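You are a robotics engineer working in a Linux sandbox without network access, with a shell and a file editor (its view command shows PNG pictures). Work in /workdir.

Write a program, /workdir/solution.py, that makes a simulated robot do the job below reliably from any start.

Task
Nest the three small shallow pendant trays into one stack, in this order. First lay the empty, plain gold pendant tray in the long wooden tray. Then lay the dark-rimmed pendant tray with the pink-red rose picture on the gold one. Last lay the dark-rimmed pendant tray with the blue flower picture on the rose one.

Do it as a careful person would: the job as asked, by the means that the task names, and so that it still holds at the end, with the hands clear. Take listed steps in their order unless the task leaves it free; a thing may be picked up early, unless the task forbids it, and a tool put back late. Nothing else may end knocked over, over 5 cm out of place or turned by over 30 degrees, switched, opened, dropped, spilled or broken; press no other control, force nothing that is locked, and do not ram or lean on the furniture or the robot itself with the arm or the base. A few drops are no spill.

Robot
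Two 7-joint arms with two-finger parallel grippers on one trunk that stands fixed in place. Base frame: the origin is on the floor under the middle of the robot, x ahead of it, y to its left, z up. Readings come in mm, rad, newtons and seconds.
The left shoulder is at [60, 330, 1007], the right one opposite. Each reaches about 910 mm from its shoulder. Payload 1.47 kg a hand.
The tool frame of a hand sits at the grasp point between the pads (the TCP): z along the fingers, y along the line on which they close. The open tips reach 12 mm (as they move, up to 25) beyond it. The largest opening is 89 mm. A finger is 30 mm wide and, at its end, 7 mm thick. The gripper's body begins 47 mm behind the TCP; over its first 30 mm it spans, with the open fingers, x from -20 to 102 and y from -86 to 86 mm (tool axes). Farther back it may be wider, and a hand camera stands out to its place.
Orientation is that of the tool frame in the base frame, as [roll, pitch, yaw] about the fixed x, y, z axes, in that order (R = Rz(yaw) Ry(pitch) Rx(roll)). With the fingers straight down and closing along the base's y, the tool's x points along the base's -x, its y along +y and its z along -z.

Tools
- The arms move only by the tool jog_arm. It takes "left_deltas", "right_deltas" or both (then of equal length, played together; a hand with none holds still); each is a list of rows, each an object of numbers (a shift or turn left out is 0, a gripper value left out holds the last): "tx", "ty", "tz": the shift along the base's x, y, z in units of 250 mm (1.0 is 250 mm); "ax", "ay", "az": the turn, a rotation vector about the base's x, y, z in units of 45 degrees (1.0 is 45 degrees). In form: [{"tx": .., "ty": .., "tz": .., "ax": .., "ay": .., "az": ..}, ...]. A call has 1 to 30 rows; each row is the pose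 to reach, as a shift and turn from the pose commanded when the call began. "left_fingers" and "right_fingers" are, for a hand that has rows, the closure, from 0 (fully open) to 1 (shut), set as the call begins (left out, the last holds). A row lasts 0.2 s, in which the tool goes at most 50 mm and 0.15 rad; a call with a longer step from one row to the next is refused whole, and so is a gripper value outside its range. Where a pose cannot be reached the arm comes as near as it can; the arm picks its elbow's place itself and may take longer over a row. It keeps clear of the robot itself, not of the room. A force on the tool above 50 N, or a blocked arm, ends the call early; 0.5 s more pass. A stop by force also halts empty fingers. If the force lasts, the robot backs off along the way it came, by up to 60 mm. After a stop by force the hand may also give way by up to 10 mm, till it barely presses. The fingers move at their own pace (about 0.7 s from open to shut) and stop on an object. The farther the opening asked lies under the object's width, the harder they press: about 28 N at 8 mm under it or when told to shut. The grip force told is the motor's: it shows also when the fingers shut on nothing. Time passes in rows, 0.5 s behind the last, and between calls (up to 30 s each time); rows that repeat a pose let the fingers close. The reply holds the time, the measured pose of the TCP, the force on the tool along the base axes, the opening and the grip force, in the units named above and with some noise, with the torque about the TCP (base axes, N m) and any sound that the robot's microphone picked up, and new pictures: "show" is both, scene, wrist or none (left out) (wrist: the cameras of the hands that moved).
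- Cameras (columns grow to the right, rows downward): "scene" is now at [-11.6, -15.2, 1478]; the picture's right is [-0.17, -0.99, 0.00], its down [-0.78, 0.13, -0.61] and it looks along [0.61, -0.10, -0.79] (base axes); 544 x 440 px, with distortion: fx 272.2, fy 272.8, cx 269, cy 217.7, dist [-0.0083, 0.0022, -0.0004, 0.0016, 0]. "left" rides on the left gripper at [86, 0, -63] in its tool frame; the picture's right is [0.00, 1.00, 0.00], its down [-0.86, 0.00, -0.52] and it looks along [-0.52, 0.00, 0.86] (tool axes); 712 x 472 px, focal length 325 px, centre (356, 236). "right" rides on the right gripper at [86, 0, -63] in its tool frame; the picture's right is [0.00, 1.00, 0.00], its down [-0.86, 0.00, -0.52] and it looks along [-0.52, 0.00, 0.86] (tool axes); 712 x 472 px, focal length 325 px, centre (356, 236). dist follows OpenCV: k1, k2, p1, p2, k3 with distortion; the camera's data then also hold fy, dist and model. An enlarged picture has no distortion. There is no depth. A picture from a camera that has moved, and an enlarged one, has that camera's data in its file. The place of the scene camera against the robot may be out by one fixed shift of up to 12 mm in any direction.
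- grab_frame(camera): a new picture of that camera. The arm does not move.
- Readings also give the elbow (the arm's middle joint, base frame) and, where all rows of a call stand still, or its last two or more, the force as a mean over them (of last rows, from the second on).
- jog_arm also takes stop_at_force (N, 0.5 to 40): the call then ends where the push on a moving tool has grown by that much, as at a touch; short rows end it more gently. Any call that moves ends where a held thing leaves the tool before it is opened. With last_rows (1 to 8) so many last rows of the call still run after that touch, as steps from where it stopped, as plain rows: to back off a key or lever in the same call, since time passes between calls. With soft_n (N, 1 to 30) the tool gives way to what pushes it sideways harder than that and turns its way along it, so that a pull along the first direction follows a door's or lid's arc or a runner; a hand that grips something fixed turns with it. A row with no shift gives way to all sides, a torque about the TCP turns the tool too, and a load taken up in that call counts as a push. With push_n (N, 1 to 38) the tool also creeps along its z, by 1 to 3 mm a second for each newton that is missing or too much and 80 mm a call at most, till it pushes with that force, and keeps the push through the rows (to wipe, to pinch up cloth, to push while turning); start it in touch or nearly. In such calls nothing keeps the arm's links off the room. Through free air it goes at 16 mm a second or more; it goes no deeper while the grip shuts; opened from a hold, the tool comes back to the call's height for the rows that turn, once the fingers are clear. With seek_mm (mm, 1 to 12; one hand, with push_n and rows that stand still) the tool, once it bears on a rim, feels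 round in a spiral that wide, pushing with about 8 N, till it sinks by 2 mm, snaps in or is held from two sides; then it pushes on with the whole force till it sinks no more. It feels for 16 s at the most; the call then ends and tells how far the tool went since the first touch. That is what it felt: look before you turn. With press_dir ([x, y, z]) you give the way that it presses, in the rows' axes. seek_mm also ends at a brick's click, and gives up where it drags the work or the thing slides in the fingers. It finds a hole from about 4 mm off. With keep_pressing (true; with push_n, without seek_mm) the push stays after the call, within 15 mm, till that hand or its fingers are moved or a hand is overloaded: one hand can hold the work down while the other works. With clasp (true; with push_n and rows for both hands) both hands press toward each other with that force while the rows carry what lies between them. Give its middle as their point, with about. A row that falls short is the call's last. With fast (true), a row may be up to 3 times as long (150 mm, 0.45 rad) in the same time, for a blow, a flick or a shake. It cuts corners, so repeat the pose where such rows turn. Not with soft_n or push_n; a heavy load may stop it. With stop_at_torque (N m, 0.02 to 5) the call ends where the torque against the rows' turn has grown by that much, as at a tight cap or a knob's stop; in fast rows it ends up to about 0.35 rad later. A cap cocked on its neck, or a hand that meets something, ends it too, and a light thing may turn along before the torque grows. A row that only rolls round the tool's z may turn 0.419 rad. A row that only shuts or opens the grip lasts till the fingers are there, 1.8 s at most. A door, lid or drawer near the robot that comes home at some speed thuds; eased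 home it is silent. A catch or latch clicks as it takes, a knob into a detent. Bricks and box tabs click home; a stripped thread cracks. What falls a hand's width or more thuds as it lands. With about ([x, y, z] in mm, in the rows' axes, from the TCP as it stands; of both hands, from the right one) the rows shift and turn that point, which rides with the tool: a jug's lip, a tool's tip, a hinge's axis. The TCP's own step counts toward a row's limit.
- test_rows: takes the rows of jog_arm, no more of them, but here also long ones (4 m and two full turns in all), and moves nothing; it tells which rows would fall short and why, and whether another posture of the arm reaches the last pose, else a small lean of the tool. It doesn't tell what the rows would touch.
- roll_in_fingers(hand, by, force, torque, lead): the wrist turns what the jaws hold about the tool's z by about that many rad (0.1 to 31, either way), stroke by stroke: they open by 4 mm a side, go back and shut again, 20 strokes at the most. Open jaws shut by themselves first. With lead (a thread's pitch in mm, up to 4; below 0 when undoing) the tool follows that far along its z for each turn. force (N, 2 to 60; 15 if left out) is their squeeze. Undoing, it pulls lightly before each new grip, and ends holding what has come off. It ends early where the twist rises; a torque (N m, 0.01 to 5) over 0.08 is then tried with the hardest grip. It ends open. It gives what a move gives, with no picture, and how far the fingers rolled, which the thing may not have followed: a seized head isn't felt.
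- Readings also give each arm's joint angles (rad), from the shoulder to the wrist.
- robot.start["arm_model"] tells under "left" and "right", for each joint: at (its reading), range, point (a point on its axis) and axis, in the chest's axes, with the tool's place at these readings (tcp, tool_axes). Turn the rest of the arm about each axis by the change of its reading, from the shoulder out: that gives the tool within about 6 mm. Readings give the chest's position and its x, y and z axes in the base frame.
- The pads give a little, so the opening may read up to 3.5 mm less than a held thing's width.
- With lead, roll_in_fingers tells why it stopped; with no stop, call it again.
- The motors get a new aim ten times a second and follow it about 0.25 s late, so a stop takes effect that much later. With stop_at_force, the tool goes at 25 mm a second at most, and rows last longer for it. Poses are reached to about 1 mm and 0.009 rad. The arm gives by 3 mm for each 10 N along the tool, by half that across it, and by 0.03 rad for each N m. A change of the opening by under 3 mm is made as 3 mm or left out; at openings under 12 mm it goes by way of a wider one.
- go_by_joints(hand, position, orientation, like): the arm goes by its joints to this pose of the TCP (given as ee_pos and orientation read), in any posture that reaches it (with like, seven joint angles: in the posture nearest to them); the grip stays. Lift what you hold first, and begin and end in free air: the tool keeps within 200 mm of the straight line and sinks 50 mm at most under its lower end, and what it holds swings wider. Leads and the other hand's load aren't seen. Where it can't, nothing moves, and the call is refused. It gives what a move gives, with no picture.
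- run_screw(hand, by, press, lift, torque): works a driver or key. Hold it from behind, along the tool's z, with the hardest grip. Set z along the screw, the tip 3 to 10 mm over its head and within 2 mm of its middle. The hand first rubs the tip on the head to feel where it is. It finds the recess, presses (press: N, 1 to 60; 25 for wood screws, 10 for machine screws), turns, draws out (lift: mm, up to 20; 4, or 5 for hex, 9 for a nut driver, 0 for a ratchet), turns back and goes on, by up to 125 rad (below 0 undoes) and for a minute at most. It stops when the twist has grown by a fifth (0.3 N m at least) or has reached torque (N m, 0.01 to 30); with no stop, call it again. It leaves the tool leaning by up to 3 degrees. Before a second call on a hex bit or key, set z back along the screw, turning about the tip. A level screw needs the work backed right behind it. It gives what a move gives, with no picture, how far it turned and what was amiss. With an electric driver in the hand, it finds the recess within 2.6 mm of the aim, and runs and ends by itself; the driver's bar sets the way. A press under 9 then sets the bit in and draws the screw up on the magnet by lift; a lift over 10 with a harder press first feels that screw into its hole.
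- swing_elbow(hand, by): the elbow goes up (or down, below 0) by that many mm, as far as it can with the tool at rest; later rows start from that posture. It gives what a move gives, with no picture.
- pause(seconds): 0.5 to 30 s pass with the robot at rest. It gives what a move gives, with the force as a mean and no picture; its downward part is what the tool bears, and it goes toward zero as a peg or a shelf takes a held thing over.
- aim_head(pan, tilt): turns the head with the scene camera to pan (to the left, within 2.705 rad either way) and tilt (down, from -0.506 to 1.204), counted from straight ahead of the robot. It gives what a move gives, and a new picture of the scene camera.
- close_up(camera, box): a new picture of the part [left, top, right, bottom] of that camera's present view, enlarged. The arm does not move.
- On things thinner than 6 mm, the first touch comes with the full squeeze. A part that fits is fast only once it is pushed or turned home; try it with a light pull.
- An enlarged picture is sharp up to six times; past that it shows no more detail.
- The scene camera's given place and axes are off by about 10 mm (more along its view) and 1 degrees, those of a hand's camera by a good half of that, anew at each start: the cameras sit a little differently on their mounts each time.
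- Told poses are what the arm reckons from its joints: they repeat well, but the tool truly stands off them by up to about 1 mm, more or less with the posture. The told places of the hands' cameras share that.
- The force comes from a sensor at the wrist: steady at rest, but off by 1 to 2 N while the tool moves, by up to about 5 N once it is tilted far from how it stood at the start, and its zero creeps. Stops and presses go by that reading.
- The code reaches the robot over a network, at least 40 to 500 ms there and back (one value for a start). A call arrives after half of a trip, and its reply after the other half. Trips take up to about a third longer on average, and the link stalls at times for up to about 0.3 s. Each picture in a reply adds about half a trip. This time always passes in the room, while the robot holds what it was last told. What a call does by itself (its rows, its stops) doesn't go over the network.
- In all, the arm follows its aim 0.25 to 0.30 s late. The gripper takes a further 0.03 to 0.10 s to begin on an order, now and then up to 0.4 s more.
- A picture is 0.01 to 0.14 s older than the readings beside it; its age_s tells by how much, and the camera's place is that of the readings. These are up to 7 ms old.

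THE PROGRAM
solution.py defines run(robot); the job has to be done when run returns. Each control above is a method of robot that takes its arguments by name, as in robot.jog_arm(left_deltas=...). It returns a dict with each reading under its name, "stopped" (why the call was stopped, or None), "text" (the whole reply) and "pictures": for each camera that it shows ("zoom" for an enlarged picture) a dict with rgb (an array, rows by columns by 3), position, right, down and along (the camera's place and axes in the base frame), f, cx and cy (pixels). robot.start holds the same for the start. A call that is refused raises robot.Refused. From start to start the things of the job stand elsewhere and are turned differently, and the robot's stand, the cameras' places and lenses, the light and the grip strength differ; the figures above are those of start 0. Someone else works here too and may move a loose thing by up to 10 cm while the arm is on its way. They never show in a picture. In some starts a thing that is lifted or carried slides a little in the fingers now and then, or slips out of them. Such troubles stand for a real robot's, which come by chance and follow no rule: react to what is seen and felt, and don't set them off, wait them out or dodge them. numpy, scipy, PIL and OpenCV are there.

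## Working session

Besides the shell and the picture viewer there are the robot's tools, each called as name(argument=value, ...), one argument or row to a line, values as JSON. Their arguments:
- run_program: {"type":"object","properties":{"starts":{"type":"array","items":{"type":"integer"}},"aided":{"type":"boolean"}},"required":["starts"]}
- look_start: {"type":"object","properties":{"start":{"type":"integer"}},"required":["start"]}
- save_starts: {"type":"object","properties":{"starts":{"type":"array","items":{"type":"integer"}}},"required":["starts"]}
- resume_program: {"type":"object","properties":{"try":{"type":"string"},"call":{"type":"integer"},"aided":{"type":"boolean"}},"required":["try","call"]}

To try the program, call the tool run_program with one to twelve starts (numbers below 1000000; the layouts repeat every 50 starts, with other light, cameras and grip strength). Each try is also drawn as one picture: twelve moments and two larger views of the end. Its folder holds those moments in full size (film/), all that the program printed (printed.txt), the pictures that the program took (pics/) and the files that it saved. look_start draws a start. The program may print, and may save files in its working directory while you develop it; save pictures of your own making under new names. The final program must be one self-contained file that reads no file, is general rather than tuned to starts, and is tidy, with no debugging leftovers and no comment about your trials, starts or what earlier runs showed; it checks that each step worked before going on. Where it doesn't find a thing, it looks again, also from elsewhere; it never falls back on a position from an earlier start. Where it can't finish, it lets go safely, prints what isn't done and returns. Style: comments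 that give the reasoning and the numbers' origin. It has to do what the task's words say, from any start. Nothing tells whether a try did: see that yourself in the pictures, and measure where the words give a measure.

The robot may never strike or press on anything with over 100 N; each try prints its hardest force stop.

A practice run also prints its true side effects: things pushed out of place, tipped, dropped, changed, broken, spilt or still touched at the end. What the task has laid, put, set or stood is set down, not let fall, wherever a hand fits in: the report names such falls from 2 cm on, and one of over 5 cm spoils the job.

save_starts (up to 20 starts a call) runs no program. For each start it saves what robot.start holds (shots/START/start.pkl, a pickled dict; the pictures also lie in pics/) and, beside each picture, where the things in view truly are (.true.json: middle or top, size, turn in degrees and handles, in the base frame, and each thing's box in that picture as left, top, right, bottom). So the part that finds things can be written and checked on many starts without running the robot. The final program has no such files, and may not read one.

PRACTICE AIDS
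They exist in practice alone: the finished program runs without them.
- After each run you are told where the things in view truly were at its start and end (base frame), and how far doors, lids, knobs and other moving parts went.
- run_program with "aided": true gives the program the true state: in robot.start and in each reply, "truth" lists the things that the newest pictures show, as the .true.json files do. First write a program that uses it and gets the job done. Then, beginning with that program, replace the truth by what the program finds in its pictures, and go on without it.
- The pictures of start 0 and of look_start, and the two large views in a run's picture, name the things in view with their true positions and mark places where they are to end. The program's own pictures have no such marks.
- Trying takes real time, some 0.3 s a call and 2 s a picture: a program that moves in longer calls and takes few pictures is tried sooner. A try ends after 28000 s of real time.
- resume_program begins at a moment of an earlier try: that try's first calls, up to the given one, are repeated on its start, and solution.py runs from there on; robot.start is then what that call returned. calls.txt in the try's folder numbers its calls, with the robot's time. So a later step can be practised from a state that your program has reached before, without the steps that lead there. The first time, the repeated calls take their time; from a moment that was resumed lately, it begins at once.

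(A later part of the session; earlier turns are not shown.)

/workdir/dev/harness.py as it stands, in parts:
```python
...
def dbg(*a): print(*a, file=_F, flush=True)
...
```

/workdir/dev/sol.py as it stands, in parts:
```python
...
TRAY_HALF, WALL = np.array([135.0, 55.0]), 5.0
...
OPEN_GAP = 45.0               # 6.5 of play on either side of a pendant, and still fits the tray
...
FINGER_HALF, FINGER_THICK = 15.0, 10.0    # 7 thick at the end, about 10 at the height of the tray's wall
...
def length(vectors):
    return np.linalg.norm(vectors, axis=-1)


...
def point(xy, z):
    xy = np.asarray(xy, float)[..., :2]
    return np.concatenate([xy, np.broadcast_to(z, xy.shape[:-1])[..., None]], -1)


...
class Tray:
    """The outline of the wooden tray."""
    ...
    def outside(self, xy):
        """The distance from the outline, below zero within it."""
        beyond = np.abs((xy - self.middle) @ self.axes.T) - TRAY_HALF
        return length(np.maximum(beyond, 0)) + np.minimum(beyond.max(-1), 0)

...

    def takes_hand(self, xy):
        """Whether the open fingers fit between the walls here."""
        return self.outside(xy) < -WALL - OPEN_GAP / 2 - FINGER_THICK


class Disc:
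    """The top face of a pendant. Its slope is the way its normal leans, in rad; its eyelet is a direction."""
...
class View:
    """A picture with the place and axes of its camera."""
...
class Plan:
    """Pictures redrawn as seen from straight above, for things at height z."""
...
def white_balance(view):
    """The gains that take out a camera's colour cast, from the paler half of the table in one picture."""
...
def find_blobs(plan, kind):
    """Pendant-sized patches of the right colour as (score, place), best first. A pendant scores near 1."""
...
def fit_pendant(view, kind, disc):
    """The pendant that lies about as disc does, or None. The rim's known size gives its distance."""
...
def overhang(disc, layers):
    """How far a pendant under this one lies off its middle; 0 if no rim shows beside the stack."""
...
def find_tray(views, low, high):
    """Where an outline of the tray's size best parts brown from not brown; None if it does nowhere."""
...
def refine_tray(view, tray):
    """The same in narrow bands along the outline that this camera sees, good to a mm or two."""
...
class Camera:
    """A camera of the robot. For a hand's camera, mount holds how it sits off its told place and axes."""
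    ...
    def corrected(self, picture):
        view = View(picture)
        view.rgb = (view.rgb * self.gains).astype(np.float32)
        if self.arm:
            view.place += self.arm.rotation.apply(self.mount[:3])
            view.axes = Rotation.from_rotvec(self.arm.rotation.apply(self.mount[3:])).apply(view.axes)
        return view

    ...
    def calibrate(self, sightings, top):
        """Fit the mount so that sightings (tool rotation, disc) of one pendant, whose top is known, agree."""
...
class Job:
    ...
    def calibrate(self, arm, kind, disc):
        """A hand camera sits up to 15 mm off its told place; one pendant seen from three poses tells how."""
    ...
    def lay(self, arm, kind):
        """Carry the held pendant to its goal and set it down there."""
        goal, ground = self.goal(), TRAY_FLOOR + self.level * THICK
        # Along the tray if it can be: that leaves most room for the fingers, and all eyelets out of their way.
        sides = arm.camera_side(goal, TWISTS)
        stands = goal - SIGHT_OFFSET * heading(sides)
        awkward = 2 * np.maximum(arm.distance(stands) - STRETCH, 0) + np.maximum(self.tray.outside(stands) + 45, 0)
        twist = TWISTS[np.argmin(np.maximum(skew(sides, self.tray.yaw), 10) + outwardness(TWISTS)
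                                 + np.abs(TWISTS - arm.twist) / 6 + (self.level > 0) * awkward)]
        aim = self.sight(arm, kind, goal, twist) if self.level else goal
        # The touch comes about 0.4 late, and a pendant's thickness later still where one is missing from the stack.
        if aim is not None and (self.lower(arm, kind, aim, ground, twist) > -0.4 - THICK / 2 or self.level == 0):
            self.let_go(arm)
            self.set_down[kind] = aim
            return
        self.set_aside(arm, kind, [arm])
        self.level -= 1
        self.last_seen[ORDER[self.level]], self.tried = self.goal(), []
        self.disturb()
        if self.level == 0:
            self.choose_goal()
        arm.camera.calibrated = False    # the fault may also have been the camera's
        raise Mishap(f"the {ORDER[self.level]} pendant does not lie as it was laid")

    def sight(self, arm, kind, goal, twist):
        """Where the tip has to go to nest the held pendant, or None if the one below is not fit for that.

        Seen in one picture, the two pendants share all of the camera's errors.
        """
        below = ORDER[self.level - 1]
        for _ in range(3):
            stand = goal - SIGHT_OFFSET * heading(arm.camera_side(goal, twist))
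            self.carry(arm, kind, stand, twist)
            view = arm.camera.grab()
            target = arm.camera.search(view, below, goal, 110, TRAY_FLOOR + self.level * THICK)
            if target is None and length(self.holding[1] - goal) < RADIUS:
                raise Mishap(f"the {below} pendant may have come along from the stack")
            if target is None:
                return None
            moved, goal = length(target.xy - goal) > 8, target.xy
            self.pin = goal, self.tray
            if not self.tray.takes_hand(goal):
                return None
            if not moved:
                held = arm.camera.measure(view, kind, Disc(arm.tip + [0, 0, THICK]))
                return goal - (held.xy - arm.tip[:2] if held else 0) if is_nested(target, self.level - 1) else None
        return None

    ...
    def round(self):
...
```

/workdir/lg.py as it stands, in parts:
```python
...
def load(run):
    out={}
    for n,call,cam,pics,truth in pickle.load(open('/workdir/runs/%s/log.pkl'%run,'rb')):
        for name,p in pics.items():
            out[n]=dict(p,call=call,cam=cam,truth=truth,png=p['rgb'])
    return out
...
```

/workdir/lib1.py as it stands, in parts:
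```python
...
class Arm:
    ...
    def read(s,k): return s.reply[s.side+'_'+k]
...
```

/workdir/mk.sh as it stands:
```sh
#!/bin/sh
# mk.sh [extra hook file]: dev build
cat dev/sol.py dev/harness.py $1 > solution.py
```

View /tmp/s.png

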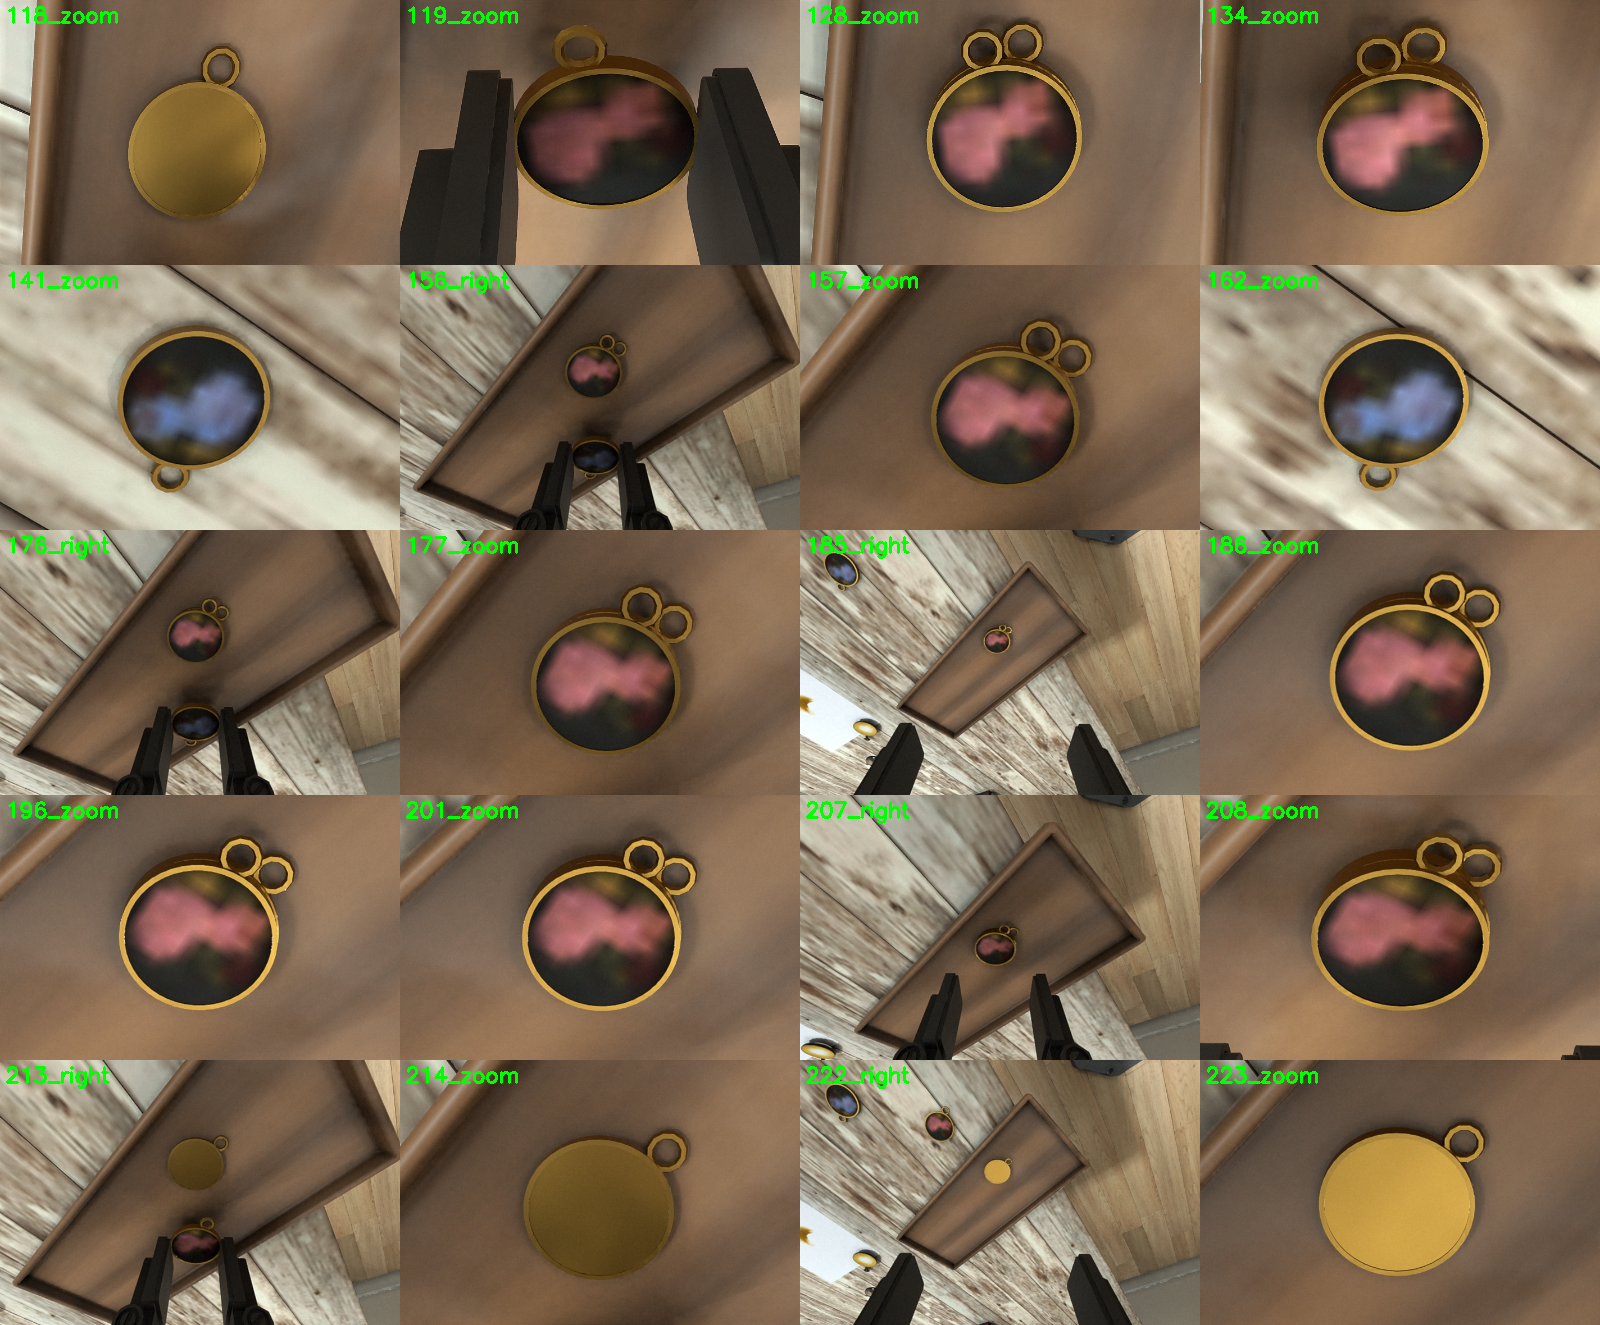

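```bash
cd /workdir && cat runs/038_start47/pics/177_zoom.json; echo; cat > rp.py <<'EOF'
import json, cv2, numpy as np, importlib.util, sys
spec=importlib.util.spec_from_file_location('s','/workdir/dev/sol.py'); s=importlib.util.module_from_spec(spec); spec.loader.exec_module(s)
def view(run,n,gains=None):
    j=json.load(open('runs/%s/pics/%s.json'%(run,n))); j['rgb']=cv2.imread('runs/%s/pics/%s.png'%(run,n))[...,::-1]
    v=s.View(j)
    if gains is not None: v.rgb=(v.rgb*gains).astype(np.float32)
    return v
EOF
python - <<'EOF'
from rp import *
run='038_start47'
g=s.white_balance(view(run,'000_right')); print('gains',g)
for full,z,kind,top in (('156_right','157_zoom',s.ROSE,770),('176_right','177_zoom',s.ROSE,770),('213_right','214_zoom',s.GOLD,767),('207_right','208_zoom',s.ROSE,770)):
    v=view(run,full,g); zv=view(run,z,g)
    near=np.array([619.,60])
    bl=s.find_blobs(s.Plan([v],near-140,near+140,top,1.5),kind); print(full,[(round(float(a),2),b) for a,b in bl])
    for _,xy in bl[:1]:
        d=s.fit_pendant(zv,kind,s.Disc(s.point(xy,top)))
        print('  ',None if d is None else (d.centre.round(1),round(d.tilt,1),d.eyelet, s.length(d.centre-v.place)/s.length(s.point(xy,top)-v.place), s.overhang(d,1)))
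EOF
```

```text
{"position": [559.7, 7.2, 871.2], "right": [-0.8357, 0.5492, 0.0052], "down": [0.4705, 0.7111, 0.5224], "along": [0.2831, 0.439, -0.8527], "f": 848.5, "cx": 386.0, "cy": 396.4, "age_s": 0.025}
gains [1.02317305 1.         0.99494144]
156_right [(0.74, array([587.,  43.]))]
   (array([584.8,  42.1, 776.3]), np.float64(0.6), np.float64(192.0), np.float64(0.9400662663007275), 0.0)
176_right [(0.73, array([587. ,  41.5]))]
   (array([584.6,  41.7, 776.5]), np.float64(0.6), np.float64(192.0), np.float64(0.9413556083893265), 0.0)
213_right [(0.95, array([585.5,  43. ])), (0.37, array([612.5,  88. ]))]
   (array([584.4,  41.6, 773.7]), np.float64(0.4), np.float64(192.0), np.float64(0.9393430771330603), 0.0)
207_right [(0.85, array([588.5,  43. ]))]
   (array([585.2,  41.8, 776.3]), np.float64(0.4), np.float64(216.0), np.float64(0.9545685578217463), 0.0)
```

```bash
cd /workdir && python - <<'EOF'
import cv2, numpy as np, glob
ns=['031_right','035_right','055_left','058_left','069_left','072_left','075_left','086_left','089_left','091_left','095_left','097_left','105_left','117_left','131_left','144_right']
ims=[]
for n in ns:
    im=cv2.imread('runs/038_start47/pics/%s.png'%n); im=cv2.resize(im,(400,265)); cv2.putText(im,n,(5,22),0,0.7,(0,255,0),2); ims.append(im)
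cv2.imwrite('/tmp/s.png',np.vstack([np.hstack(ims[i:i+4]) for i in range(0,16,4)]))
EOF
sed -n '25,60p' runs/038_start47/calls.txt | tr '\n' ';'
```

```text
25 31.8 s close_up;26 35.1 s jog_arm;27 35.5 s grab_frame;28 39.6 s jog_arm;29 41.6 s jog_arm;30 42.0 s grab_frame;31 42.5 s close_up;32 45.3 s jog_arm;33 47.4 s jog_arm;34 48.6 s jog_arm;35 50.2 s jog_arm;36 55.5 s jog_arm;37 56.9 s jog_arm;38 59.2 s jog_arm;39 60.5 s jog_arm;40 62.0 s jog_arm;41 63.6 s jog_arm;42 70.3 s jog_arm;43 71.6 s go_by_joints;44 76.1 s jog_arm;45 76.5 s grab_frame;46 77.1 s close_up;47 81.0 s jog_arm;48 81.3 s grab_frame;49 81.9 s close_up;50 84.2 s jog_arm;51 84.6 s grab_frame;52 85.1 s close_up;53 87.5 s jog_arm;54 87.9 s grab_frame;55 88.5 s close_up;56 90.1 s jog_arm;57 90.5 s grab_frame;58 92.9 s jog_arm;59 93.3 s grab_frame;60 93.8 s close_up;
```

View /tmp/s.png

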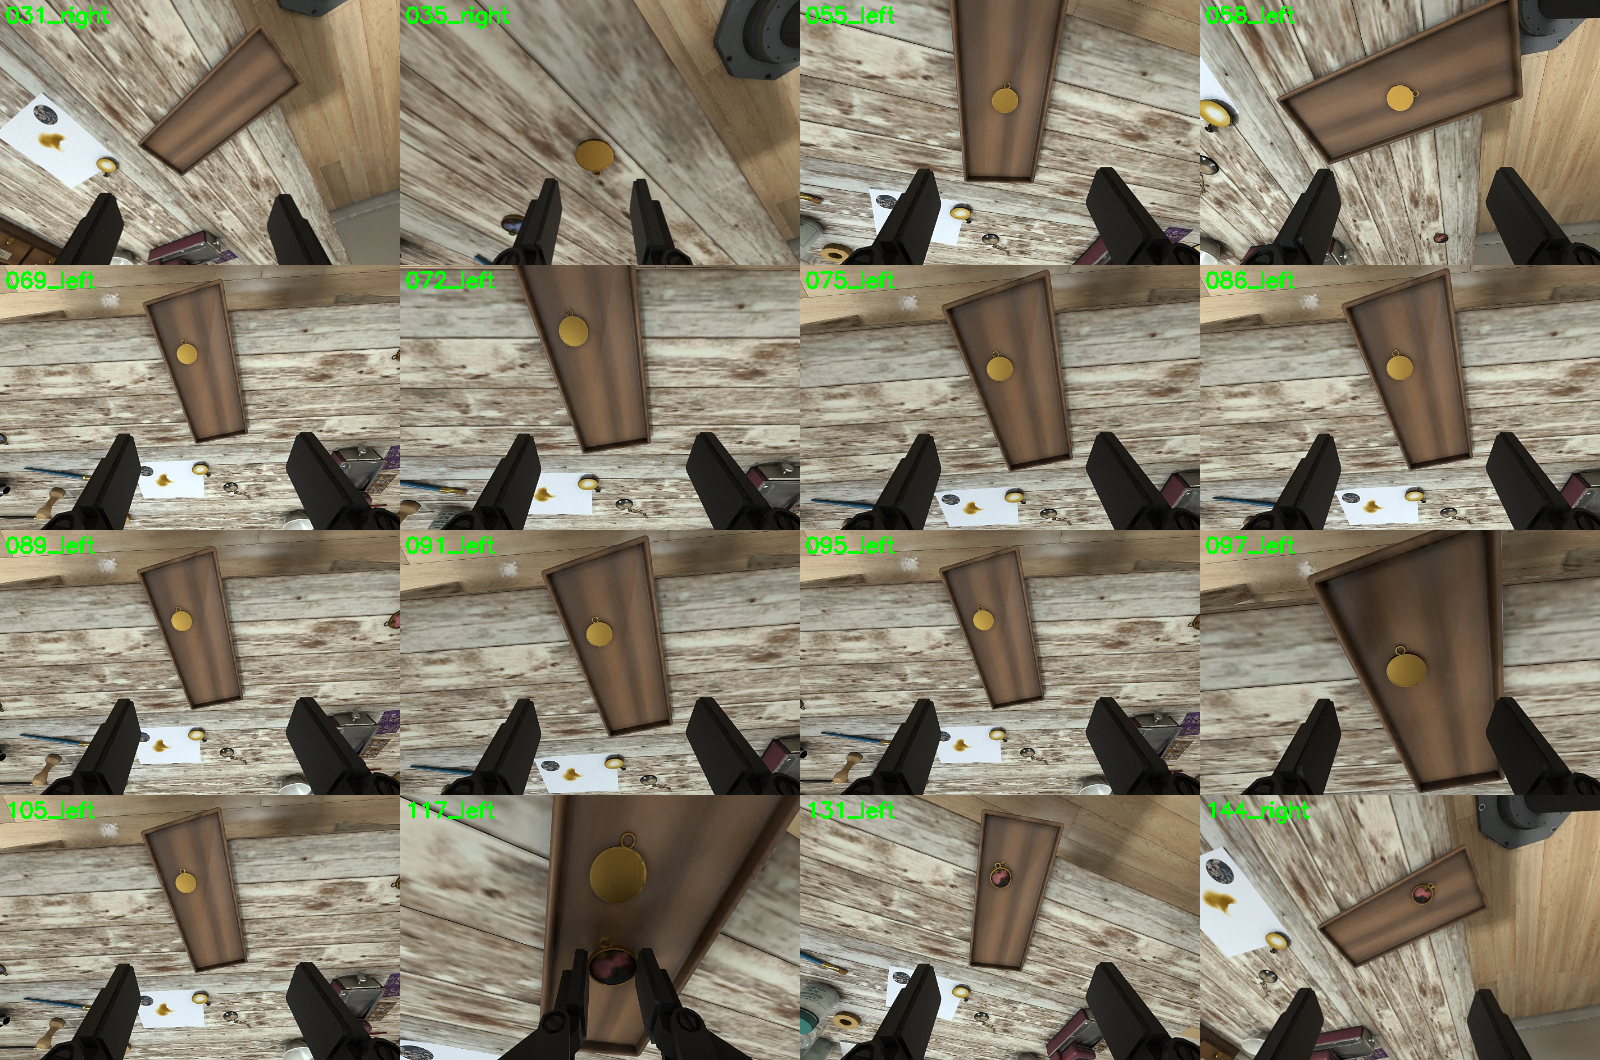

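```bash
cd /workdir && cat > dev/hook_th.py <<'EOF'
_th = Tray.takes_hand
def _th2(self, xy, *a):
    r = _th(self, xy, *a); dbg('     takes_hand', xy.round(1), 'spare %.1f' % (-self.outside(xy) - WALL - OPEN_GAP / 2 - FINGER_THICK), r); return r
Tray.takes_hand = _th2
EOF
./mk.sh dev/hook_th.py
```

```text
(no output)
```

run_program(
  starts=[47],
  aided=true,
)

```text
start 47: the program ran to its end; ended at 279 s after 164 calls; force stops 0; side effects: none; picture: runs/039_start47/film.png
truly, at the start (base frame, mm): empty pendant tray middle [609.0, -388.0, 761.0], turned -34.0 degrees; work tray top [623.0, 62.0, 764.0], turned -168.0 degrees; rose pendant middle [595.0, 383.0, 761.0], turned -160.0 degrees; bluebell pendant middle [741.0, -375.0, 761.0], turned -68.0 degrees; wooden work tray middle [623.0, 62.0, 767.0], turned -168.0 degrees
truly, at the end (base frame, mm): empty pendant tray middle [618.0, 64.0, 765.0], turned 98.0 degrees; work tray top [623.0, 62.0, 764.0], turned -168.0 degrees; rose pendant middle [619.0, 63.0, 768.0], turned 124.0 degrees; bluebell pendant middle [619.0, 66.0, 771.0], turned 81.0 degrees; kraft price tag middle [802.0, 710.0, 760.0], turned -90.0 degrees
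truly, parts that move: heat tool switch slides from 0 (shut) to 10 (open) mm: 0 at the start, 0 to 0 on the way, 0 at the end; punch drawer slides from 0 (shut) to 135 (open) mm: 0 at the start, 0 to 0 on the way, 0 at the end; punch lever turns from -18 (shut) to 8 (open) degrees: -18 at the start, -18 to -18 on the way, -18 at the end; punch ram slides from -18 (shut) to 8 (open) mm: -17.6 at the start, -17.6 to -17.6 on the way, -17.6 at the end
Looking again: the rose pendant is not in the fingers
Looking again: the blue flower pendant is not in the fingers
The three pendant trays are nested in the wooden tray.
```

```bash
cd /workdir && cp dev/sol.py solution.py; grep -E 'takes_hand|!! |measure_tray  ->' runs/039_start47/debug.txt | cut -c1-220
```

```text
   measure_tray  -> None Tray([622.  64.] 11.8) TRUE empt [ 606.8 -391.3] z763 t0 e56; tray [623.0, 62.0, 764.0] -168.0; rose [593.6 386.8] z763 t0 e290; blue [ 737.3 -376.5] z763 t0 e22
   measure_tray  -> None Tray([619.  70.] 12.2) TRUE empt [622.   64.6] z767 t0 e188; tray [623.0, 62.0, 764.0] -168.0; rose [593.6 386.8] z763 t0 e290; blue [ 737.3 -376.5] z763 t0 e22
   measure_tray  -> None Tray([624.  63.] 12.5) TRUE empt [622.   64.6] z767 t0 e188; tray [623.0, 62.0, 764.0] -168.0; rose [593.6 386.8] z763 t0 e290; blue [ 737.3 -376.5] z763 t0 e22
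     takes_hand [623.6  65.8] spare 14.7 True
   measure_tray  -> None Tray([624.  63.] 12.2) TRUE empt [622.   64.6] z767 t0 e188; tray [623.0, 62.0, 764.0] -168.0; rose [593.6 386.8] z763 t0 e290; blue [ 737.3 -376.5] z763 t0 e22
!! pick_up Mishap('the rose pendant is not in the fingers')
   measure_tray  -> None Tray([624.  62.] 12.5) TRUE empt [622.   64.6] z767 t0 e188; tray [623.0, 62.0, 764.0] -168.0; rose [600.6 391.8] z763 t0 e290; blue [ 737.3 -376.5] z763 t0 e22
     takes_hand [623.4  64.1] spare 15.3 True
   measure_tray  -> None Tray([624.  64.] 12.0) TRUE empt [622.   64.6] z767 t0 e188; tray [623.0, 62.0, 764.0] -168.0; rose [622.3  65.2] z770 t0 e214; blue [ 737.3 -376.5] z763 t0 e22
   measure_tray  -> None Tray([622.  64.] 11.5) TRUE empt [622.   64.6] z767 t0 e188; tray [623.0, 62.0, 764.0] -168.0; rose [622.3  65.2] z770 t0 e214; blue [ 737.3 -376.5] z763 t0 e22
!! sight Mishap('the blue flower pendant is not in the fingers')
!! lay Mishap('the blue flower pendant is not in the fingers')
   measure_tray  -> None Tray([623.  64.] 11.8) TRUE empt [622.   64.6] z767 t0 e188; tray [623.0, 62.0, 764.0] -168.0; rose [622.3  65.2] z770 t0 e214; blue [ 677.  -219.9] z763 t0 e76
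     takes_hand [622.5  66.1] spare 15.3 True
   measure_tray  -> None Tray([624.  63.] 12.2) TRUE empt [622.   64.6] z767 t0 e188; tray [623.0, 62.0, 764.0] -168.0; rose [622.3  65.2] z770 t0 e214; blue [623.   65.4] z773 t0 e171
```

```bash
cd /workdir && python - <<'EOF'
from rp import *
from scipy.spatial.transform import Rotation as R
run='038_start47'
T=np.array([[0,1,0],[-0.86,0,-0.52],[-0.52,0,0.86]]); T/=np.linalg.norm(T,axis=1)[:,None]
class A: pass
def cam(side):
    c=s.Camera.__new__(s.Camera); c.arm=A(); c.mount=np.zeros(6); c.calibrated=False; c.gains=s.white_balance(view(run,'000_'+side)); return c
def v(c,n):
    j=json.load(open('runs/%s/pics/%s.json'%(run,n))); j['rgb']=cv2.imread('runs/%s/pics/%s.png'%(run,n))[...,::-1]
    c.arm.rotation=R.from_matrix(np.array([j['right'],j['down'],j['along']]).T@T); return c.corrected(j)
def find(c,full,z,kind,near,top):
    a=v(c,full); xy=s.find_blobs(s.Plan([a],near-100,near+100,top,1.5),kind)[0][1]
    return s.fit_pendant(v(c,z),kind,s.Disc(s.point(xy,top)))
def tray(c,n):
    a=v(c,n); near=np.array([623.,62]); return s.refine_tray(a,s.find_tray([a],near-280,near+280))
def spare(t,xy): return round(float(-t.outside(xy)-37.5),1)
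c=cam('right'); S=[]
for f,z in (('014_right','015_zoom'),('017_right','018_zoom'),('021_right','022_zoom'),('024_right','025_zoom')):
    d=find(c,f,z,s.GOLD,np.array([607.,-391]),764); S.append((c.arm.rotation,d))
c.calibrate(S,763); print(c.calibrated,c.mount.round(3))
t=tray(c,'165_right'); d=find(c,'176_right','177_zoom',s.ROSE,np.array([590.,45]),770); print('right: rose',d.centre.round(1),t.middle,t.yaw,'spare',spare(t,d.xy))
c=cam('left'); S=[]
for f,z in (('075_left','076_zoom'),('079_left','080_zoom'),('082_left','083_zoom'),('086_left','087_zoom')):
    d=find(c,f,z,s.GOLD,np.array([590.,45]),764); S.append((c.arm.rotation,d))
c.calibrate(S,767); print(c.calibrated,c.mount.round(3))
t=tray(c,'095_left'); d=find(c,'097_left','099_zoom',s.GOLD,np.array([590.,45]),767); print('left: gold',d.centre.round(1),t.middle,t.yaw,'spare',spare(t,d.xy))
EOF
```

```text
True [ 8.668e+00  2.686e+00  5.993e+00  1.000e-03  4.000e-03 -1.000e-03]
right: rose [577.4  35.6 770.3] [622.  63.] 11.75 spare -0.3
True [-3.583e+00 -7.610e+00  6.730e-01 -2.000e-03 -2.000e-03  1.000e-03]
left: gold [577.9  35.9 766.9] [623.  63.] 12.25 spare 0.5
```

```bash
cd /workdir && python - <<'EOF'
p='dev/sol.py'; t=open(p).read()
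def rep(a,b):
    global t
    assert t.count(a)==1,a
    t=t.replace(a,b)
rep('''    def takes_hand(self, xy):
        """Whether the open fingers fit between the walls here."""
        return self.outside(xy) < -WALL - OPEN_GAP / 2 - FINGER_THICK
''','''    def finger_room(self, xy):
        """What the open fingers have to spare between the walls here."""
        return -self.outside(xy) - WALL - OPEN_GAP / 2 - FINGER_THICK
''')
rep('''            if not self.tray.takes_hand(goal):
''','''            if self.tray.finger_room(goal) < -2:    # over a stack, only the fingers' thin ends are beside the wall
''')
rep('''        if self.level == 0:
            return self.tray.takes_hand(close.xy)
''','''        if self.level == 0:    # with a margin, so that the other hand's camera will find room for the next one too
            return self.tray.finger_room(close.xy) > 2
''')
open(p,'w').write(t)
EOF
grep -n takes_hand dev/sol.py; awk 'length>120' dev/sol.py; cp dev/sol.py solution.py; cp dev/sol.py dev/sol_v9.py; python -c "import solution"
```

```text
(no output)
```

run_program(
  starts=[5020,5101,5152,5203,5254,5305,5356,5407,5458,5509,5560,5611],
)

```text
start 5020: the program ran to its end; ended at 344 s after 208 calls; force stops 0; side effects: none; picture: runs/040_start5020/film.png
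truly, at the start (base frame, mm): empty pendant tray middle [677.0, -106.0, 761.0], turned 136.0 degrees; work tray top [779.0, -18.0, 764.0], turned -89.0 degrees; rose pendant middle [595.0, 65.0, 761.0], turned -58.0 degrees; bluebell pendant middle [829.0, -192.0, 761.0], turned -176.0 degrees
truly, at the end (base frame, mm): empty pendant tray middle [772.0, -82.0, 765.0], turned -175.0 degrees; work tray top [779.0, -18.0, 764.0], turned -89.0 degrees; rose pendant middle [771.0, -81.0, 768.0], turned 155.0 degrees; bluebell pendant middle [773.0, -74.0, 771.0], turned -10.0 degrees
truly, parts that move: heat tool switch slides from 0 (shut) to 10 (open) mm: 0 at the start, 0 to 0 on the way, 0 at the end
Looking again: the rose pendant is not in the fingers
Looking again: the rose pendant is not in the fingers
The three pendant trays are nested in the wooden tray.

start 5101: the program ran to its end; ended at 337 s after 208 calls; force stops 0; side effects: none; picture: runs/040_start5101/film.png
truly, at the start (base frame, mm): empty pendant tray middle [717.0, -260.0, 761.0], turned -11.0 degrees; work tray top [709.0, 223.0, 764.0], turned 1.0 degrees; rose pendant middle [600.0, 420.0, 761.0], turned -161.0 degrees; bluebell pendant middle [629.0, -319.0, 761.0], turned -154.0 degrees; wooden work tray middle [709.0, 223.0, 767.0], turned 1.0 degrees; heat tool switch middle [830.0, -555.0, 814.0], slid to 0.0 (shut 0.0, open 10.0); ochre-inked charm middle [811.0, 47.0, 764.0], turned -52.0 degrees
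truly, at the end (base frame, mm): empty pendant tray middle [704.0, 226.0, 765.0], turned 68.0 degrees; work tray top [709.0, 223.0, 764.0], turned 1.0 degrees; rose pendant middle [704.0, 223.0, 768.0], turned 114.0 degrees; bluebell pendant middle [711.0, 223.0, 771.0], turned -100.0 degrees; kraft price tag middle [752.0, 710.0, 760.0], turned -90.0 degrees; kraft price tag middle [755.0, 795.0, 760.0], turned -90.0 degrees; heat tool switch middle [830.0, -555.0, 814.0], slid to 0.0 (shut 0.0, open 10.0); plywood round middle [810.0, 590.0, 761.0], turned -50.0 degrees
truly, parts that move: heat tool switch slides from 0 (shut) to 10 (open) mm: 0 at the start, 0 to 0 on the way, 0 at the end; punch lever turns from -18 (shut) to 8 (open) degrees: -18 at the start, -18 to -18 on the way, -18 at the end; punch drawer slides from 0 (shut) to 135 (open) mm: 0 at the start, 0 to 0 on the way, 0 at the end; punch ram slides from -18 (shut) to 8 (open) mm: -17.6 at the start, -17.6 to -17.6 on the way, -17.6 at the end
Looking again: the gold pendant is not in the fingers
The three pendant trays are nested in the wooden tray.

start 5152: the program ran to its end; ended at 365 s after 230 calls; force stops 0; side effects: none; picture: runs/040_start5152/film.png
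truly, at the start (base frame, mm): empty pendant tray middle [562.0, -82.0, 761.0], turned 167.0 degrees; work tray top [703.0, 70.0, 764.0], turned -100.0 degrees; rose pendant middle [766.0, 389.0, 761.0], turned 40.0 degrees; bluebell pendant middle [729.0, -193.0, 761.0], turned -53.0 degrees; wooden work tray middle [703.0, 70.0, 767.0], turned -100.0 degrees
truly, at the end (base frame, mm): empty pendant tray middle [709.0, 68.0, 765.0], turned 174.0 degrees; work tray top [708.0, 69.0, 764.0], turned -102.0 degrees; rose pendant middle [709.0, 76.0, 768.0], turned -1.0 degrees; bluebell pendant middle [711.0, 76.0, 771.0], turned -25.0 degrees; kraft price tag middle [802.0, 760.0, 760.0], turned -90.0 degrees
truly, parts that move: punch lever turns from -18 (shut) to 8 (open) degrees: -18 at the start, -18 to -18 on the way, -18 at the end; punch ram slides from -18 (shut) to 8 (open) mm: -17.6 at the start, -17.6 to -17.6 on the way, -17.6 at the end; punch drawer slides from 0 (shut) to 135 (open) mm: 0 at the start, 0 to 0 on the way, 0 at the end
Looking again: the gold pendant is not in the fingers
Looking again: the gold pendant is not in the fingers
Looking again: the rose pendant is not in the fingers
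Looking again: the blue flower pendant is not in the fingers
The three pendant trays are nested in the wooden tray.

start 5203: the program ran to its end; ended at 210 s after 153 calls; force stops 0; side effects: none; picture: runs/040_start5203/film.png
truly, at the start (base frame, mm): empty pendant tray middle [740.0, -309.0, 761.0], turned -172.0 degrees; work tray top [680.0, -72.0, 764.0], turned -84.0 degrees; rose pendant middle [716.0, 113.0, 761.0], turned 93.0 degrees; bluebell pendant middle [538.0, -422.0, 761.0], turned -72.0 degrees; wooden work tray middle [680.0, -72.0, 767.0], turned -84.0 degrees; flat glue brush middle [858.0, -285.0, 764.0], turned 73.0 degrees; felt-faced presser middle [930.0, -335.0, 792.0], turned -90.0 degrees; craft heat tool middle [880.0, -531.0, 786.0], turned -90.0 degrees
truly, at the end (base frame, mm): empty pendant tray middle [683.0, -78.0, 765.0], turned -152.0 degrees; work tray top [680.0, -72.0, 764.0], turned -84.0 degrees; rose pendant middle [682.0, -71.0, 768.0], turned -5.0 degrees; bluebell pendant middle [683.0, -71.0, 771.0], turned -18.0 degrees; kraft price tag middle [802.0, 710.0, 760.0], turned -90.0 degrees
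truly, parts that move: punch lever turns from -18 (shut) to 8 (open) degrees: -18 at the start, -18 to -18 on the way, -18 at the end; punch drawer slides from 0 (shut) to 135 (open) mm: 0 at the start, 0 to 0 on the way, 0 at the end; punch ram slides from -18 (shut) to 8 (open) mm: -17.6 at the start, -17.6 to -17.6 on the way, -17.6 at the end
The three pendant trays are nested in the wooden tray.

start 5254: the program ran to its end; ended at 226 s after 170 calls; force stops 0; side effects: none; picture: runs/040_start5254/film.png
truly, at the start (base frame, mm): empty pendant tray middle [599.0, -156.0, 761.0], turned 95.0 degrees; work tray top [669.0, 77.0, 764.0], turned -83.0 degrees; rose pendant middle [671.0, 490.0, 761.0], turned 98.0 degrees; bluebell pendant middle [524.0, -68.0, 761.0], turned 63.0 degrees; wooden work tray middle [669.0, 77.0, 767.0], turned -83.0 degrees; navy backing disc middle [812.0, -40.0, 761.0], turned -90.0 degrees; ochre-inked charm middle [811.0, 97.0, 764.0], turned -52.0 degrees
truly, at the end (base frame, mm): empty pendant tray middle [670.0, 73.0, 765.0], turned -168.0 degrees; work tray top [669.0, 77.0, 764.0], turned -83.0 degrees; rose pendant middle [668.0, 80.0, 768.0], turned 25.0 degrees; bluebell pendant middle [669.0, 72.0, 771.0], turned 170.0 degrees; kraft price tag middle [752.0, 760.0, 760.0], turned -90.0 degrees; kraft price tag middle [755.0, 845.0, 760.0], turned -90.0 degrees; plywood round middle [810.0, 640.0, 761.0], turned -50.0 degrees; purple patterned card middle [795.0, 545.0, 760.0], turned -87.0 degrees
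truly, parts that move: heat tool switch slides from 0 (shut) to 10 (open) mm: 0 at the start, 0 to 0 on the way, 0 at the end; punch drawer slides from 0 (shut) to 135 (open) mm: 0 at the start, 0 to 0 on the way, 0 at the end; punch ram slides from -18 (shut) to 8 (open) mm: -17.6 at the start, -17.6 to -17.6 on the way, -17.6 at the end; punch lever turns from -18 (shut) to 8 (open) degrees: -18 at the start, -18 to -18 on the way, -18 at the end; ink pad lid turns from 180 (shut) to 0 (open) degrees: -0 at the start, -0 to -0 on the way, -0 at the end
The three pendant trays are nested in the wooden tray.

start 5305: the program ran to its end; ended at 212 s after 150 calls; force stops 0; side effects: none; picture: runs/040_start5305/film.png
truly, at the start (base frame, mm): empty pendant tray middle [778.0, -70.0, 761.0], turned -110.0 degrees; work tray top [619.0, 67.0, 764.0], turned -91.0 degrees; rose pendant middle [736.0, 218.0, 761.0], turned 30.0 degrees; bluebell pendant middle [539.0, -286.0, 761.0], turned -18.0 degrees; wooden work tray middle [619.0, 67.0, 767.0], turned -91.0 degrees
truly, at the end (base frame, mm): empty pendant tray middle [618.0, 64.0, 765.0], turned 176.0 degrees; work tray top [619.0, 67.0, 764.0], turned -91.0 degrees; rose pendant middle [618.0, 73.0, 768.0], turned 14.0 degrees; bluebell pendant middle [619.0, 72.0, 771.0], turned -3.0 degrees; kraft price tag middle [802.0, 710.0, 760.0], turned -90.0 degrees
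truly, parts that move: punch drawer slides from 0 (shut) to 135 (open) mm: 0 at the start, 0 to 0 on the way, 0 at the end; punch lever turns from -18 (shut) to 8 (open) degrees: -18 at the start, -18 to -18 on the way, -18 at the end; punch ram slides from -18 (shut) to 8 (open) mm: -17.6 at the start, -17.6 to -17.6 on the way, -17.6 at the end
The three pendant trays are nested in the wooden tray.

start 5356: the program ran to its end; ended at 234 s after 156 calls; force stops 0; side effects: none; picture: runs/040_start5356/film.png
truly, at the start (base frame, mm): empty pendant tray middle [723.0, -216.0, 761.0], turned -17.0 degrees; work tray top [623.0, 142.0, 764.0], turned 88.0 degrees; rose pendant middle [682.0, 377.0, 761.0], turned -103.0 degrees; bluebell pendant middle [725.0, -21.0, 761.0], turned -39.0 degrees; wooden work tray middle [623.0, 142.0, 767.0], turned 88.0 degrees
truly, at the end (base frame, mm): empty pendant tray middle [620.0, 91.0, 765.0], turned 4.0 degrees; work tray top [623.0, 142.0, 764.0], turned 88.0 degrees; rose pendant middle [623.0, 84.0, 768.0], turned -156.0 degrees; bluebell pendant middle [621.0, 92.0, 771.0], turned 2.0 degrees; kraft price tag middle [802.0, 760.0, 760.0], turned -90.0 degrees
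truly, parts that move: heat tool switch slides from 0 (shut) to 10 (open) mm: 0 at the start, 0 to 0 on the way, 0 at the end; punch drawer slides from 0 (shut) to 135 (open) mm: 0 at the start, 0 to 0 on the way, 0 at the end; punch lever turns from -18 (shut) to 8 (open) degrees: -18 at the start, -18 to -18 on the way, -18 at the end; punch ram slides from -18 (shut) to 8 (open) mm: -17.6 at the start, -17.6 to -17.6 on the way, -17.6 at the end
The three pendant trays are nested in the wooden tray.

start 5407: the program ran to its end; ended at 352 s after 190 calls; force stops 0; side effects: none; picture: runs/040_start5407/film.png
truly, at the start (base frame, mm): empty pendant tray middle [630.0, -391.0, 761.0], turned -142.0 degrees; work tray top [633.0, 131.0, 764.0], turned -62.0 degrees; rose pendant middle [685.0, 405.0, 761.0], turned -25.0 degrees; bluebell pendant middle [677.0, -313.0, 761.0], turned 3.0 degrees; wooden work tray middle [633.0, 131.0, 767.0], turned -62.0 degrees; flat glue brush middle [858.0, -285.0, 764.0], turned 73.0 degrees; navy backing disc middle [862.0, -91.0, 761.0], turned -90.0 degrees; ochre-inked charm middle [861.0, 47.0, 764.0], turned -52.0 degrees; punch lever middle [923.0, 385.0, 870.0], turned to -18.0 degrees (shut -18.0, open 8.0); felt-faced presser middle [930.0, -335.0, 792.0], turned -90.0 degrees; punch drawer middle [882.0, 385.0, 770.0], slid to 0.0 (shut 0.0, open 135.0); punch ram middle [930.0, 385.0, 834.0], slid to -17.6 (shut -18.0, open 8.0); lid middle [975.0, -255.0, 830.0], turned -90.0 degrees
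truly, at the end (base frame, mm): empty pendant tray middle [633.0, 136.0, 765.0], turned 4.0 degrees; work tray top [633.0, 131.0, 764.0], turned -62.0 degrees; rose pendant middle [632.0, 136.0, 768.0], turned 12.0 degrees; bluebell pendant middle [632.0, 136.0, 771.0], turned 31.0 degrees; kraft price tag middle [802.0, 710.0, 760.0], turned -90.0 degrees
truly, parts that move: punch lever turns from -18 (shut) to 8 (open) degrees: -18 at the start, -18 to -18 on the way, -18 at the end; punch drawer slides from 0 (shut) to 135 (open) mm: 0 at the start, 0 to 0 on the way, 0 at the end; punch ram slides from -18 (shut) to 8 (open) mm: -17.6 at the start, -17.6 to -17.6 on the way, -17.6 at the end; heat tool switch slides from 0 (shut) to 10 (open) mm: 0 at the start, 0 to 0 on the way, 0 at the end
Looking again: the rose pendant is not in the fingers
The three pendant trays are nested in the wooden tray.

start 5458: the program ran to its end; ended at 324 s after 254 calls; force stops 0; side effects: none; picture: runs/040_start5458/film.png
truly, at the start (base frame, mm): empty pendant tray middle [652.0, -338.0, 761.0], turned -49.0 degrees; work tray top [600.0, -29.0, 764.0], turned -4.0 degrees; rose pendant middle [560.0, 308.0, 761.0], turned 109.0 degrees; bluebell pendant middle [569.0, -232.0, 761.0], turned 104.0 degrees; flat glue brush middle [808.0, -285.0, 764.0], turned 73.0 degrees; wooden work tray middle [600.0, -29.0, 767.0], turned -4.0 degrees; felt-faced presser middle [880.0, -335.0, 792.0], turned -90.0 degrees; lid middle [925.0, -255.0, 830.0], turned -90.0 degrees; navy backing disc middle [812.0, -91.0, 761.0], turned -90.0 degrees; heat tool switch middle [830.0, -555.0, 814.0], slid to 0.0 (shut 0.0, open 10.0); decoupage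 glue jar middle [925.0, -255.0, 796.0], turned -90.0 degrees; craft heat tool middle [830.0, -531.0, 786.0], turned -90.0 degrees; ink-stained scrap paper middle [853.0, -35.0, 760.0], its own corners [[780.0, 48.0, 760.0], [779.0, -118.0, 763.0], [925.0, -119.0, 760.0], [926.0, 47.0, 763.0]], 100% lying open
truly, at the end (base frame, mm): empty pendant tray middle [596.0, -29.0, 765.0], turned 87.0 degrees; work tray top [600.0, -29.0, 764.0], turned -3.0 degrees; rose pendant middle [597.0, -28.0, 768.0], turned 80.0 degrees; bluebell pendant middle [605.0, -30.0, 771.0], turned -105.0 degrees; kraft price tag middle [752.0, 710.0, 760.0], turned -90.0 degrees; kraft price tag middle [755.0, 795.0, 760.0], turned -90.0 degrees; heat tool switch middle [830.0, -555.0, 814.0], slid to 0.0 (shut 0.0, open 10.0); plywood round middle [810.0, 590.0, 761.0], turned -50.0 degrees
truly, parts that move: heat tool switch slides from 0 (shut) to 10 (open) mm: 0 at the start, 0 to 0 on the way, 0 at the end; punch drawer slides from 0 (shut) to 135 (open) mm: 0 at the start, 0 to 0 on the way, 0 at the end; punch lever turns from -18 (shut) to 8 (open) degrees: -18 at the start, -18 to -18 on the way, -18 at the end; punch ram slides from -18 (shut) to 8 (open) mm: -17.6 at the start, -17.6 to -17.6 on the way, -17.6 at the end
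Looking again: the rose pendant is not in the fingers
Looking again: the rose pendant is not in the fingers
Looking again: the blue flower pendant is not in the fingers
Looking again: the blue flower pendant is not in the fingers
Looking again: the blue flower pendant is not in the fingers
Looking again: the blue flower pendant is not in the fingers
The three pendant trays are nested in the wooden tray.

start 5509: the program ran to its end; ended at 190 s after 145 calls; force stops 0; side effects: none; picture: runs/040_start5509/film.png
truly, at the start (base frame, mm): empty pendant tray middle [685.0, -313.0, 761.0], turned 154.0 degrees; work tray top [576.0, 27.0, 764.0], turned 97.0 degrees; rose pendant middle [593.0, 379.0, 761.0], turned -6.0 degrees; bluebell pendant middle [615.0, -237.0, 761.0], turned -102.0 degrees; wooden work tray middle [576.0, 27.0, 767.0], turned 97.0 degrees; craft heat tool middle [830.0, -531.0, 786.0], turned -90.0 degrees
truly, at the end (base frame, mm): empty pendant tray middle [576.0, 23.0, 765.0], turned -173.0 degrees; work tray top [576.0, 27.0, 764.0], turned 97.0 degrees; rose pendant middle [576.0, 32.0, 768.0], turned -17.0 degrees; bluebell pendant middle [576.0, 26.0, 771.0], turned -152.0 degrees; kraft price tag middle [752.0, 710.0, 760.0], turned -90.0 degrees; kraft price tag middle [755.0, 795.0, 760.0], turned -90.0 degrees; heat tool switch middle [830.0, -555.0, 814.0], slid to 0.0 (shut 0.0, open 10.0); plywood round middle [810.0, 590.0, 761.0], turned -50.0 degrees
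truly, parts that move: heat tool switch slides from 0 (shut) to 10 (open) mm: 0 at the start, 0 to 0 on the way, 0 at the end; punch drawer slides from 0 (shut) to 135 (open) mm: 0 at the start, 0 to 0 on the way, 0 at the end; punch lever turns from -18 (shut) to 8 (open) degrees: -18 at the start, -18 to -18 on the way, -18 at the end; punch ram slides from -18 (shut) to 8 (open) mm: -17.6 at the start, -17.6 to -17.6 on the way, -17.6 at the end
The three pendant trays are nested in the wooden tray.

start 5560: the program ran to its end; ended at 196 s after 148 calls; force stops 0; side effects: none; picture: runs/040_start5560/film.png
truly, at the start (base frame, mm): empty pendant tray middle [506.0, -107.0, 761.0], turned -71.0 degrees; work tray top [627.0, 158.0, 764.0], turned -73.0 degrees; rose pendant middle [611.0, 390.0, 761.0], turned -102.0 degrees; bluebell pendant middle [702.0, -241.0, 761.0], turned 109.0 degrees; wooden work tray middle [627.0, 158.0, 767.0], turned -73.0 degrees
truly, at the end (base frame, mm): empty pendant tray middle [626.0, 164.0, 765.0], turned -4.0 degrees; work tray top [627.0, 158.0, 764.0], turned -73.0 degrees; rose pendant middle [629.0, 157.0, 768.0], turned -147.0 degrees; bluebell pendant middle [627.0, 156.0, 771.0], turned 179.0 degrees; kraft price tag middle [752.0, 760.0, 760.0], turned -90.0 degrees; kraft price tag middle [755.0, 845.0, 760.0], turned -90.0 degrees; plywood round middle [810.0, 640.0, 761.0], turned -50.0 degrees; purple patterned card middle [795.0, 545.0, 760.0], turned -87.0 degrees
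truly, parts that move: punch lever turns from -18 (shut) to 8 (open) degrees: -18 at the start, -18 to -18 on the way, -18 at the end; punch drawer slides from 0 (shut) to 135 (open) mm: 0 at the start, 0 to 0 on the way, 0 at the end; punch ram slides from -18 (shut) to 8 (open) mm: -17.6 at the start, -17.6 to -17.6 on the way, -17.6 at the end
The three pendant trays are nested in the wooden tray.

start 5611: the program ran to its end; ended at 184 s after 130 calls; force stops 0; side effects: none; picture: runs/040_start5611/film.png
truly, at the start (base frame, mm): empty pendant tray middle [517.0, 11.0, 761.0], turned -115.0 degrees; work tray top [594.0, 178.0, 764.0], turned -169.0 degrees; rose pendant middle [688.0, 323.0, 761.0], turned -142.0 degrees; bluebell pendant middle [561.0, -208.0, 761.0], turned 108.0 degrees; wooden work tray middle [594.0, 178.0, 767.0], turned -169.0 degrees; punch lever middle [873.0, 385.0, 870.0], turned to -18.0 degrees (shut -18.0, open 8.0); punch drawer middle [832.0, 385.0, 770.0], slid to 0.0 (shut 0.0, open 135.0)
truly, at the end (base frame, mm): empty pendant tray middle [552.0, 167.0, 765.0], turned -99.0 degrees; work tray top [594.0, 178.0, 764.0], turned -169.0 degrees; rose pendant middle [545.0, 165.0, 768.0], turned 125.0 degrees; bluebell pendant middle [553.0, 168.0, 771.0], turned -104.0 degrees; kraft price tag middle [752.0, 710.0, 760.0], turned -90.0 degrees; kraft price tag middle [755.0, 795.0, 760.0], turned -90.0 degrees; heat tool switch middle [830.0, -555.0, 814.0], slid to 0.0 (shut 0.0, open 10.0); plywood round middle [810.0, 590.0, 761.0], turned -50.0 degrees
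truly, parts that move: punch lever turns from -18 (shut) to 8 (open) degrees: -18 at the start, -18 to -18 on the way, -18 at the end; punch drawer slides from 0 (shut) to 135 (open) mm: 0 at the start, 0 to 0 on the way, 0 at the end; heat tool switch slides from 0 (shut) to 10 (open) mm: 0 at the start, 0 to 0 on the way, 0 at the end; punch ram slides from -18 (shut) to 8 (open) mm: -17.6 at the start, -17.6 to -17.6 on the way, -17.6 at the end
The three pendant trays are nested in the wooden tray.
```

```bash
cd /workdir && cat > chk2.py <<'EOF'
import sys,numpy as np
# start gx gy gturn rx ry rturn bx by bturn
for l in sys.stdin:
    v=[float(x) for x in l.split()]
    P=[np.array(v[i:i+2])-4*np.array([np.cos(np.radians(v[i+2]+90)),np.sin(np.radians(v[i+2]+90))]) for i in (1,4,7)]
    print(int(v[0]),'%.1f %.1f'%(np.linalg.norm(P[1]-P[0]),np.linalg.norm(P[2]-P[1])),end='; ')
EOF
python chk2.py <<'EOF'
5020 772 -82 -175 771 -81 155 773 -74 -10
5101 704 226 68 704 223 114 711 223 -100
5152 709 68 174 709 76 -1 711 76 -25
5203 683 -78 -152 682 -71 -5 683 -71 -18
5254 670 73 -168 668 80 25 669 72 170
5305 618 64 176 618 73 14 619 72 -3
5356 620 91 4 623 84 -156 621 92 2
5407 633 136 4 632 136 12 632 136 31
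5458 596 -29 87 597 -28 80 605 -30 -105
5509 576 23 -173 576 32 -17 576 26 -152
5560 626 164 -4 629 157 -147 627 156 179
5611 552 167 -99 545 165 125 553 168 -104
EOF
python - <<'EOF'
import cv2, numpy as np, glob, os
fs=sorted(f for f in glob.glob('runs/040_start5458/pics/*.png') if 'zoom' not in f and 'scene' not in f)
fs=[f for f in fs if int(os.path.basename(f)[:3])>55]
print(len(fs))
fs=fs[-42:]
ims=[]
for f in fs:
    im=cv2.resize(cv2.imread(f),(267,177)); cv2.putText(im,os.path.basename(f)[:5],(5,18),0,0.6,(0,255,0),2); ims.append(im)
while len(ims)%6: ims.append(ims[0]*0)
cv2.imwrite('/tmp/s.png',np.vstack([np.hstack(ims[i:i+6]) for i in range(0,len(ims),6)]))
EOF
```

```text
5020 1.2 0.7; 5101 0.1 1.1; 5152 0.5 0.5; 5203 0.7 0.2; 5254 0.7 0.4; 5305 1.3 1.1; 5356 1.3 0.4; 5407 0.5 1.3; 5458 1.1 0.3; 5509 1.4 1.5; 5560 1.2 0.4; 5611 0.4 1.9; 43
```

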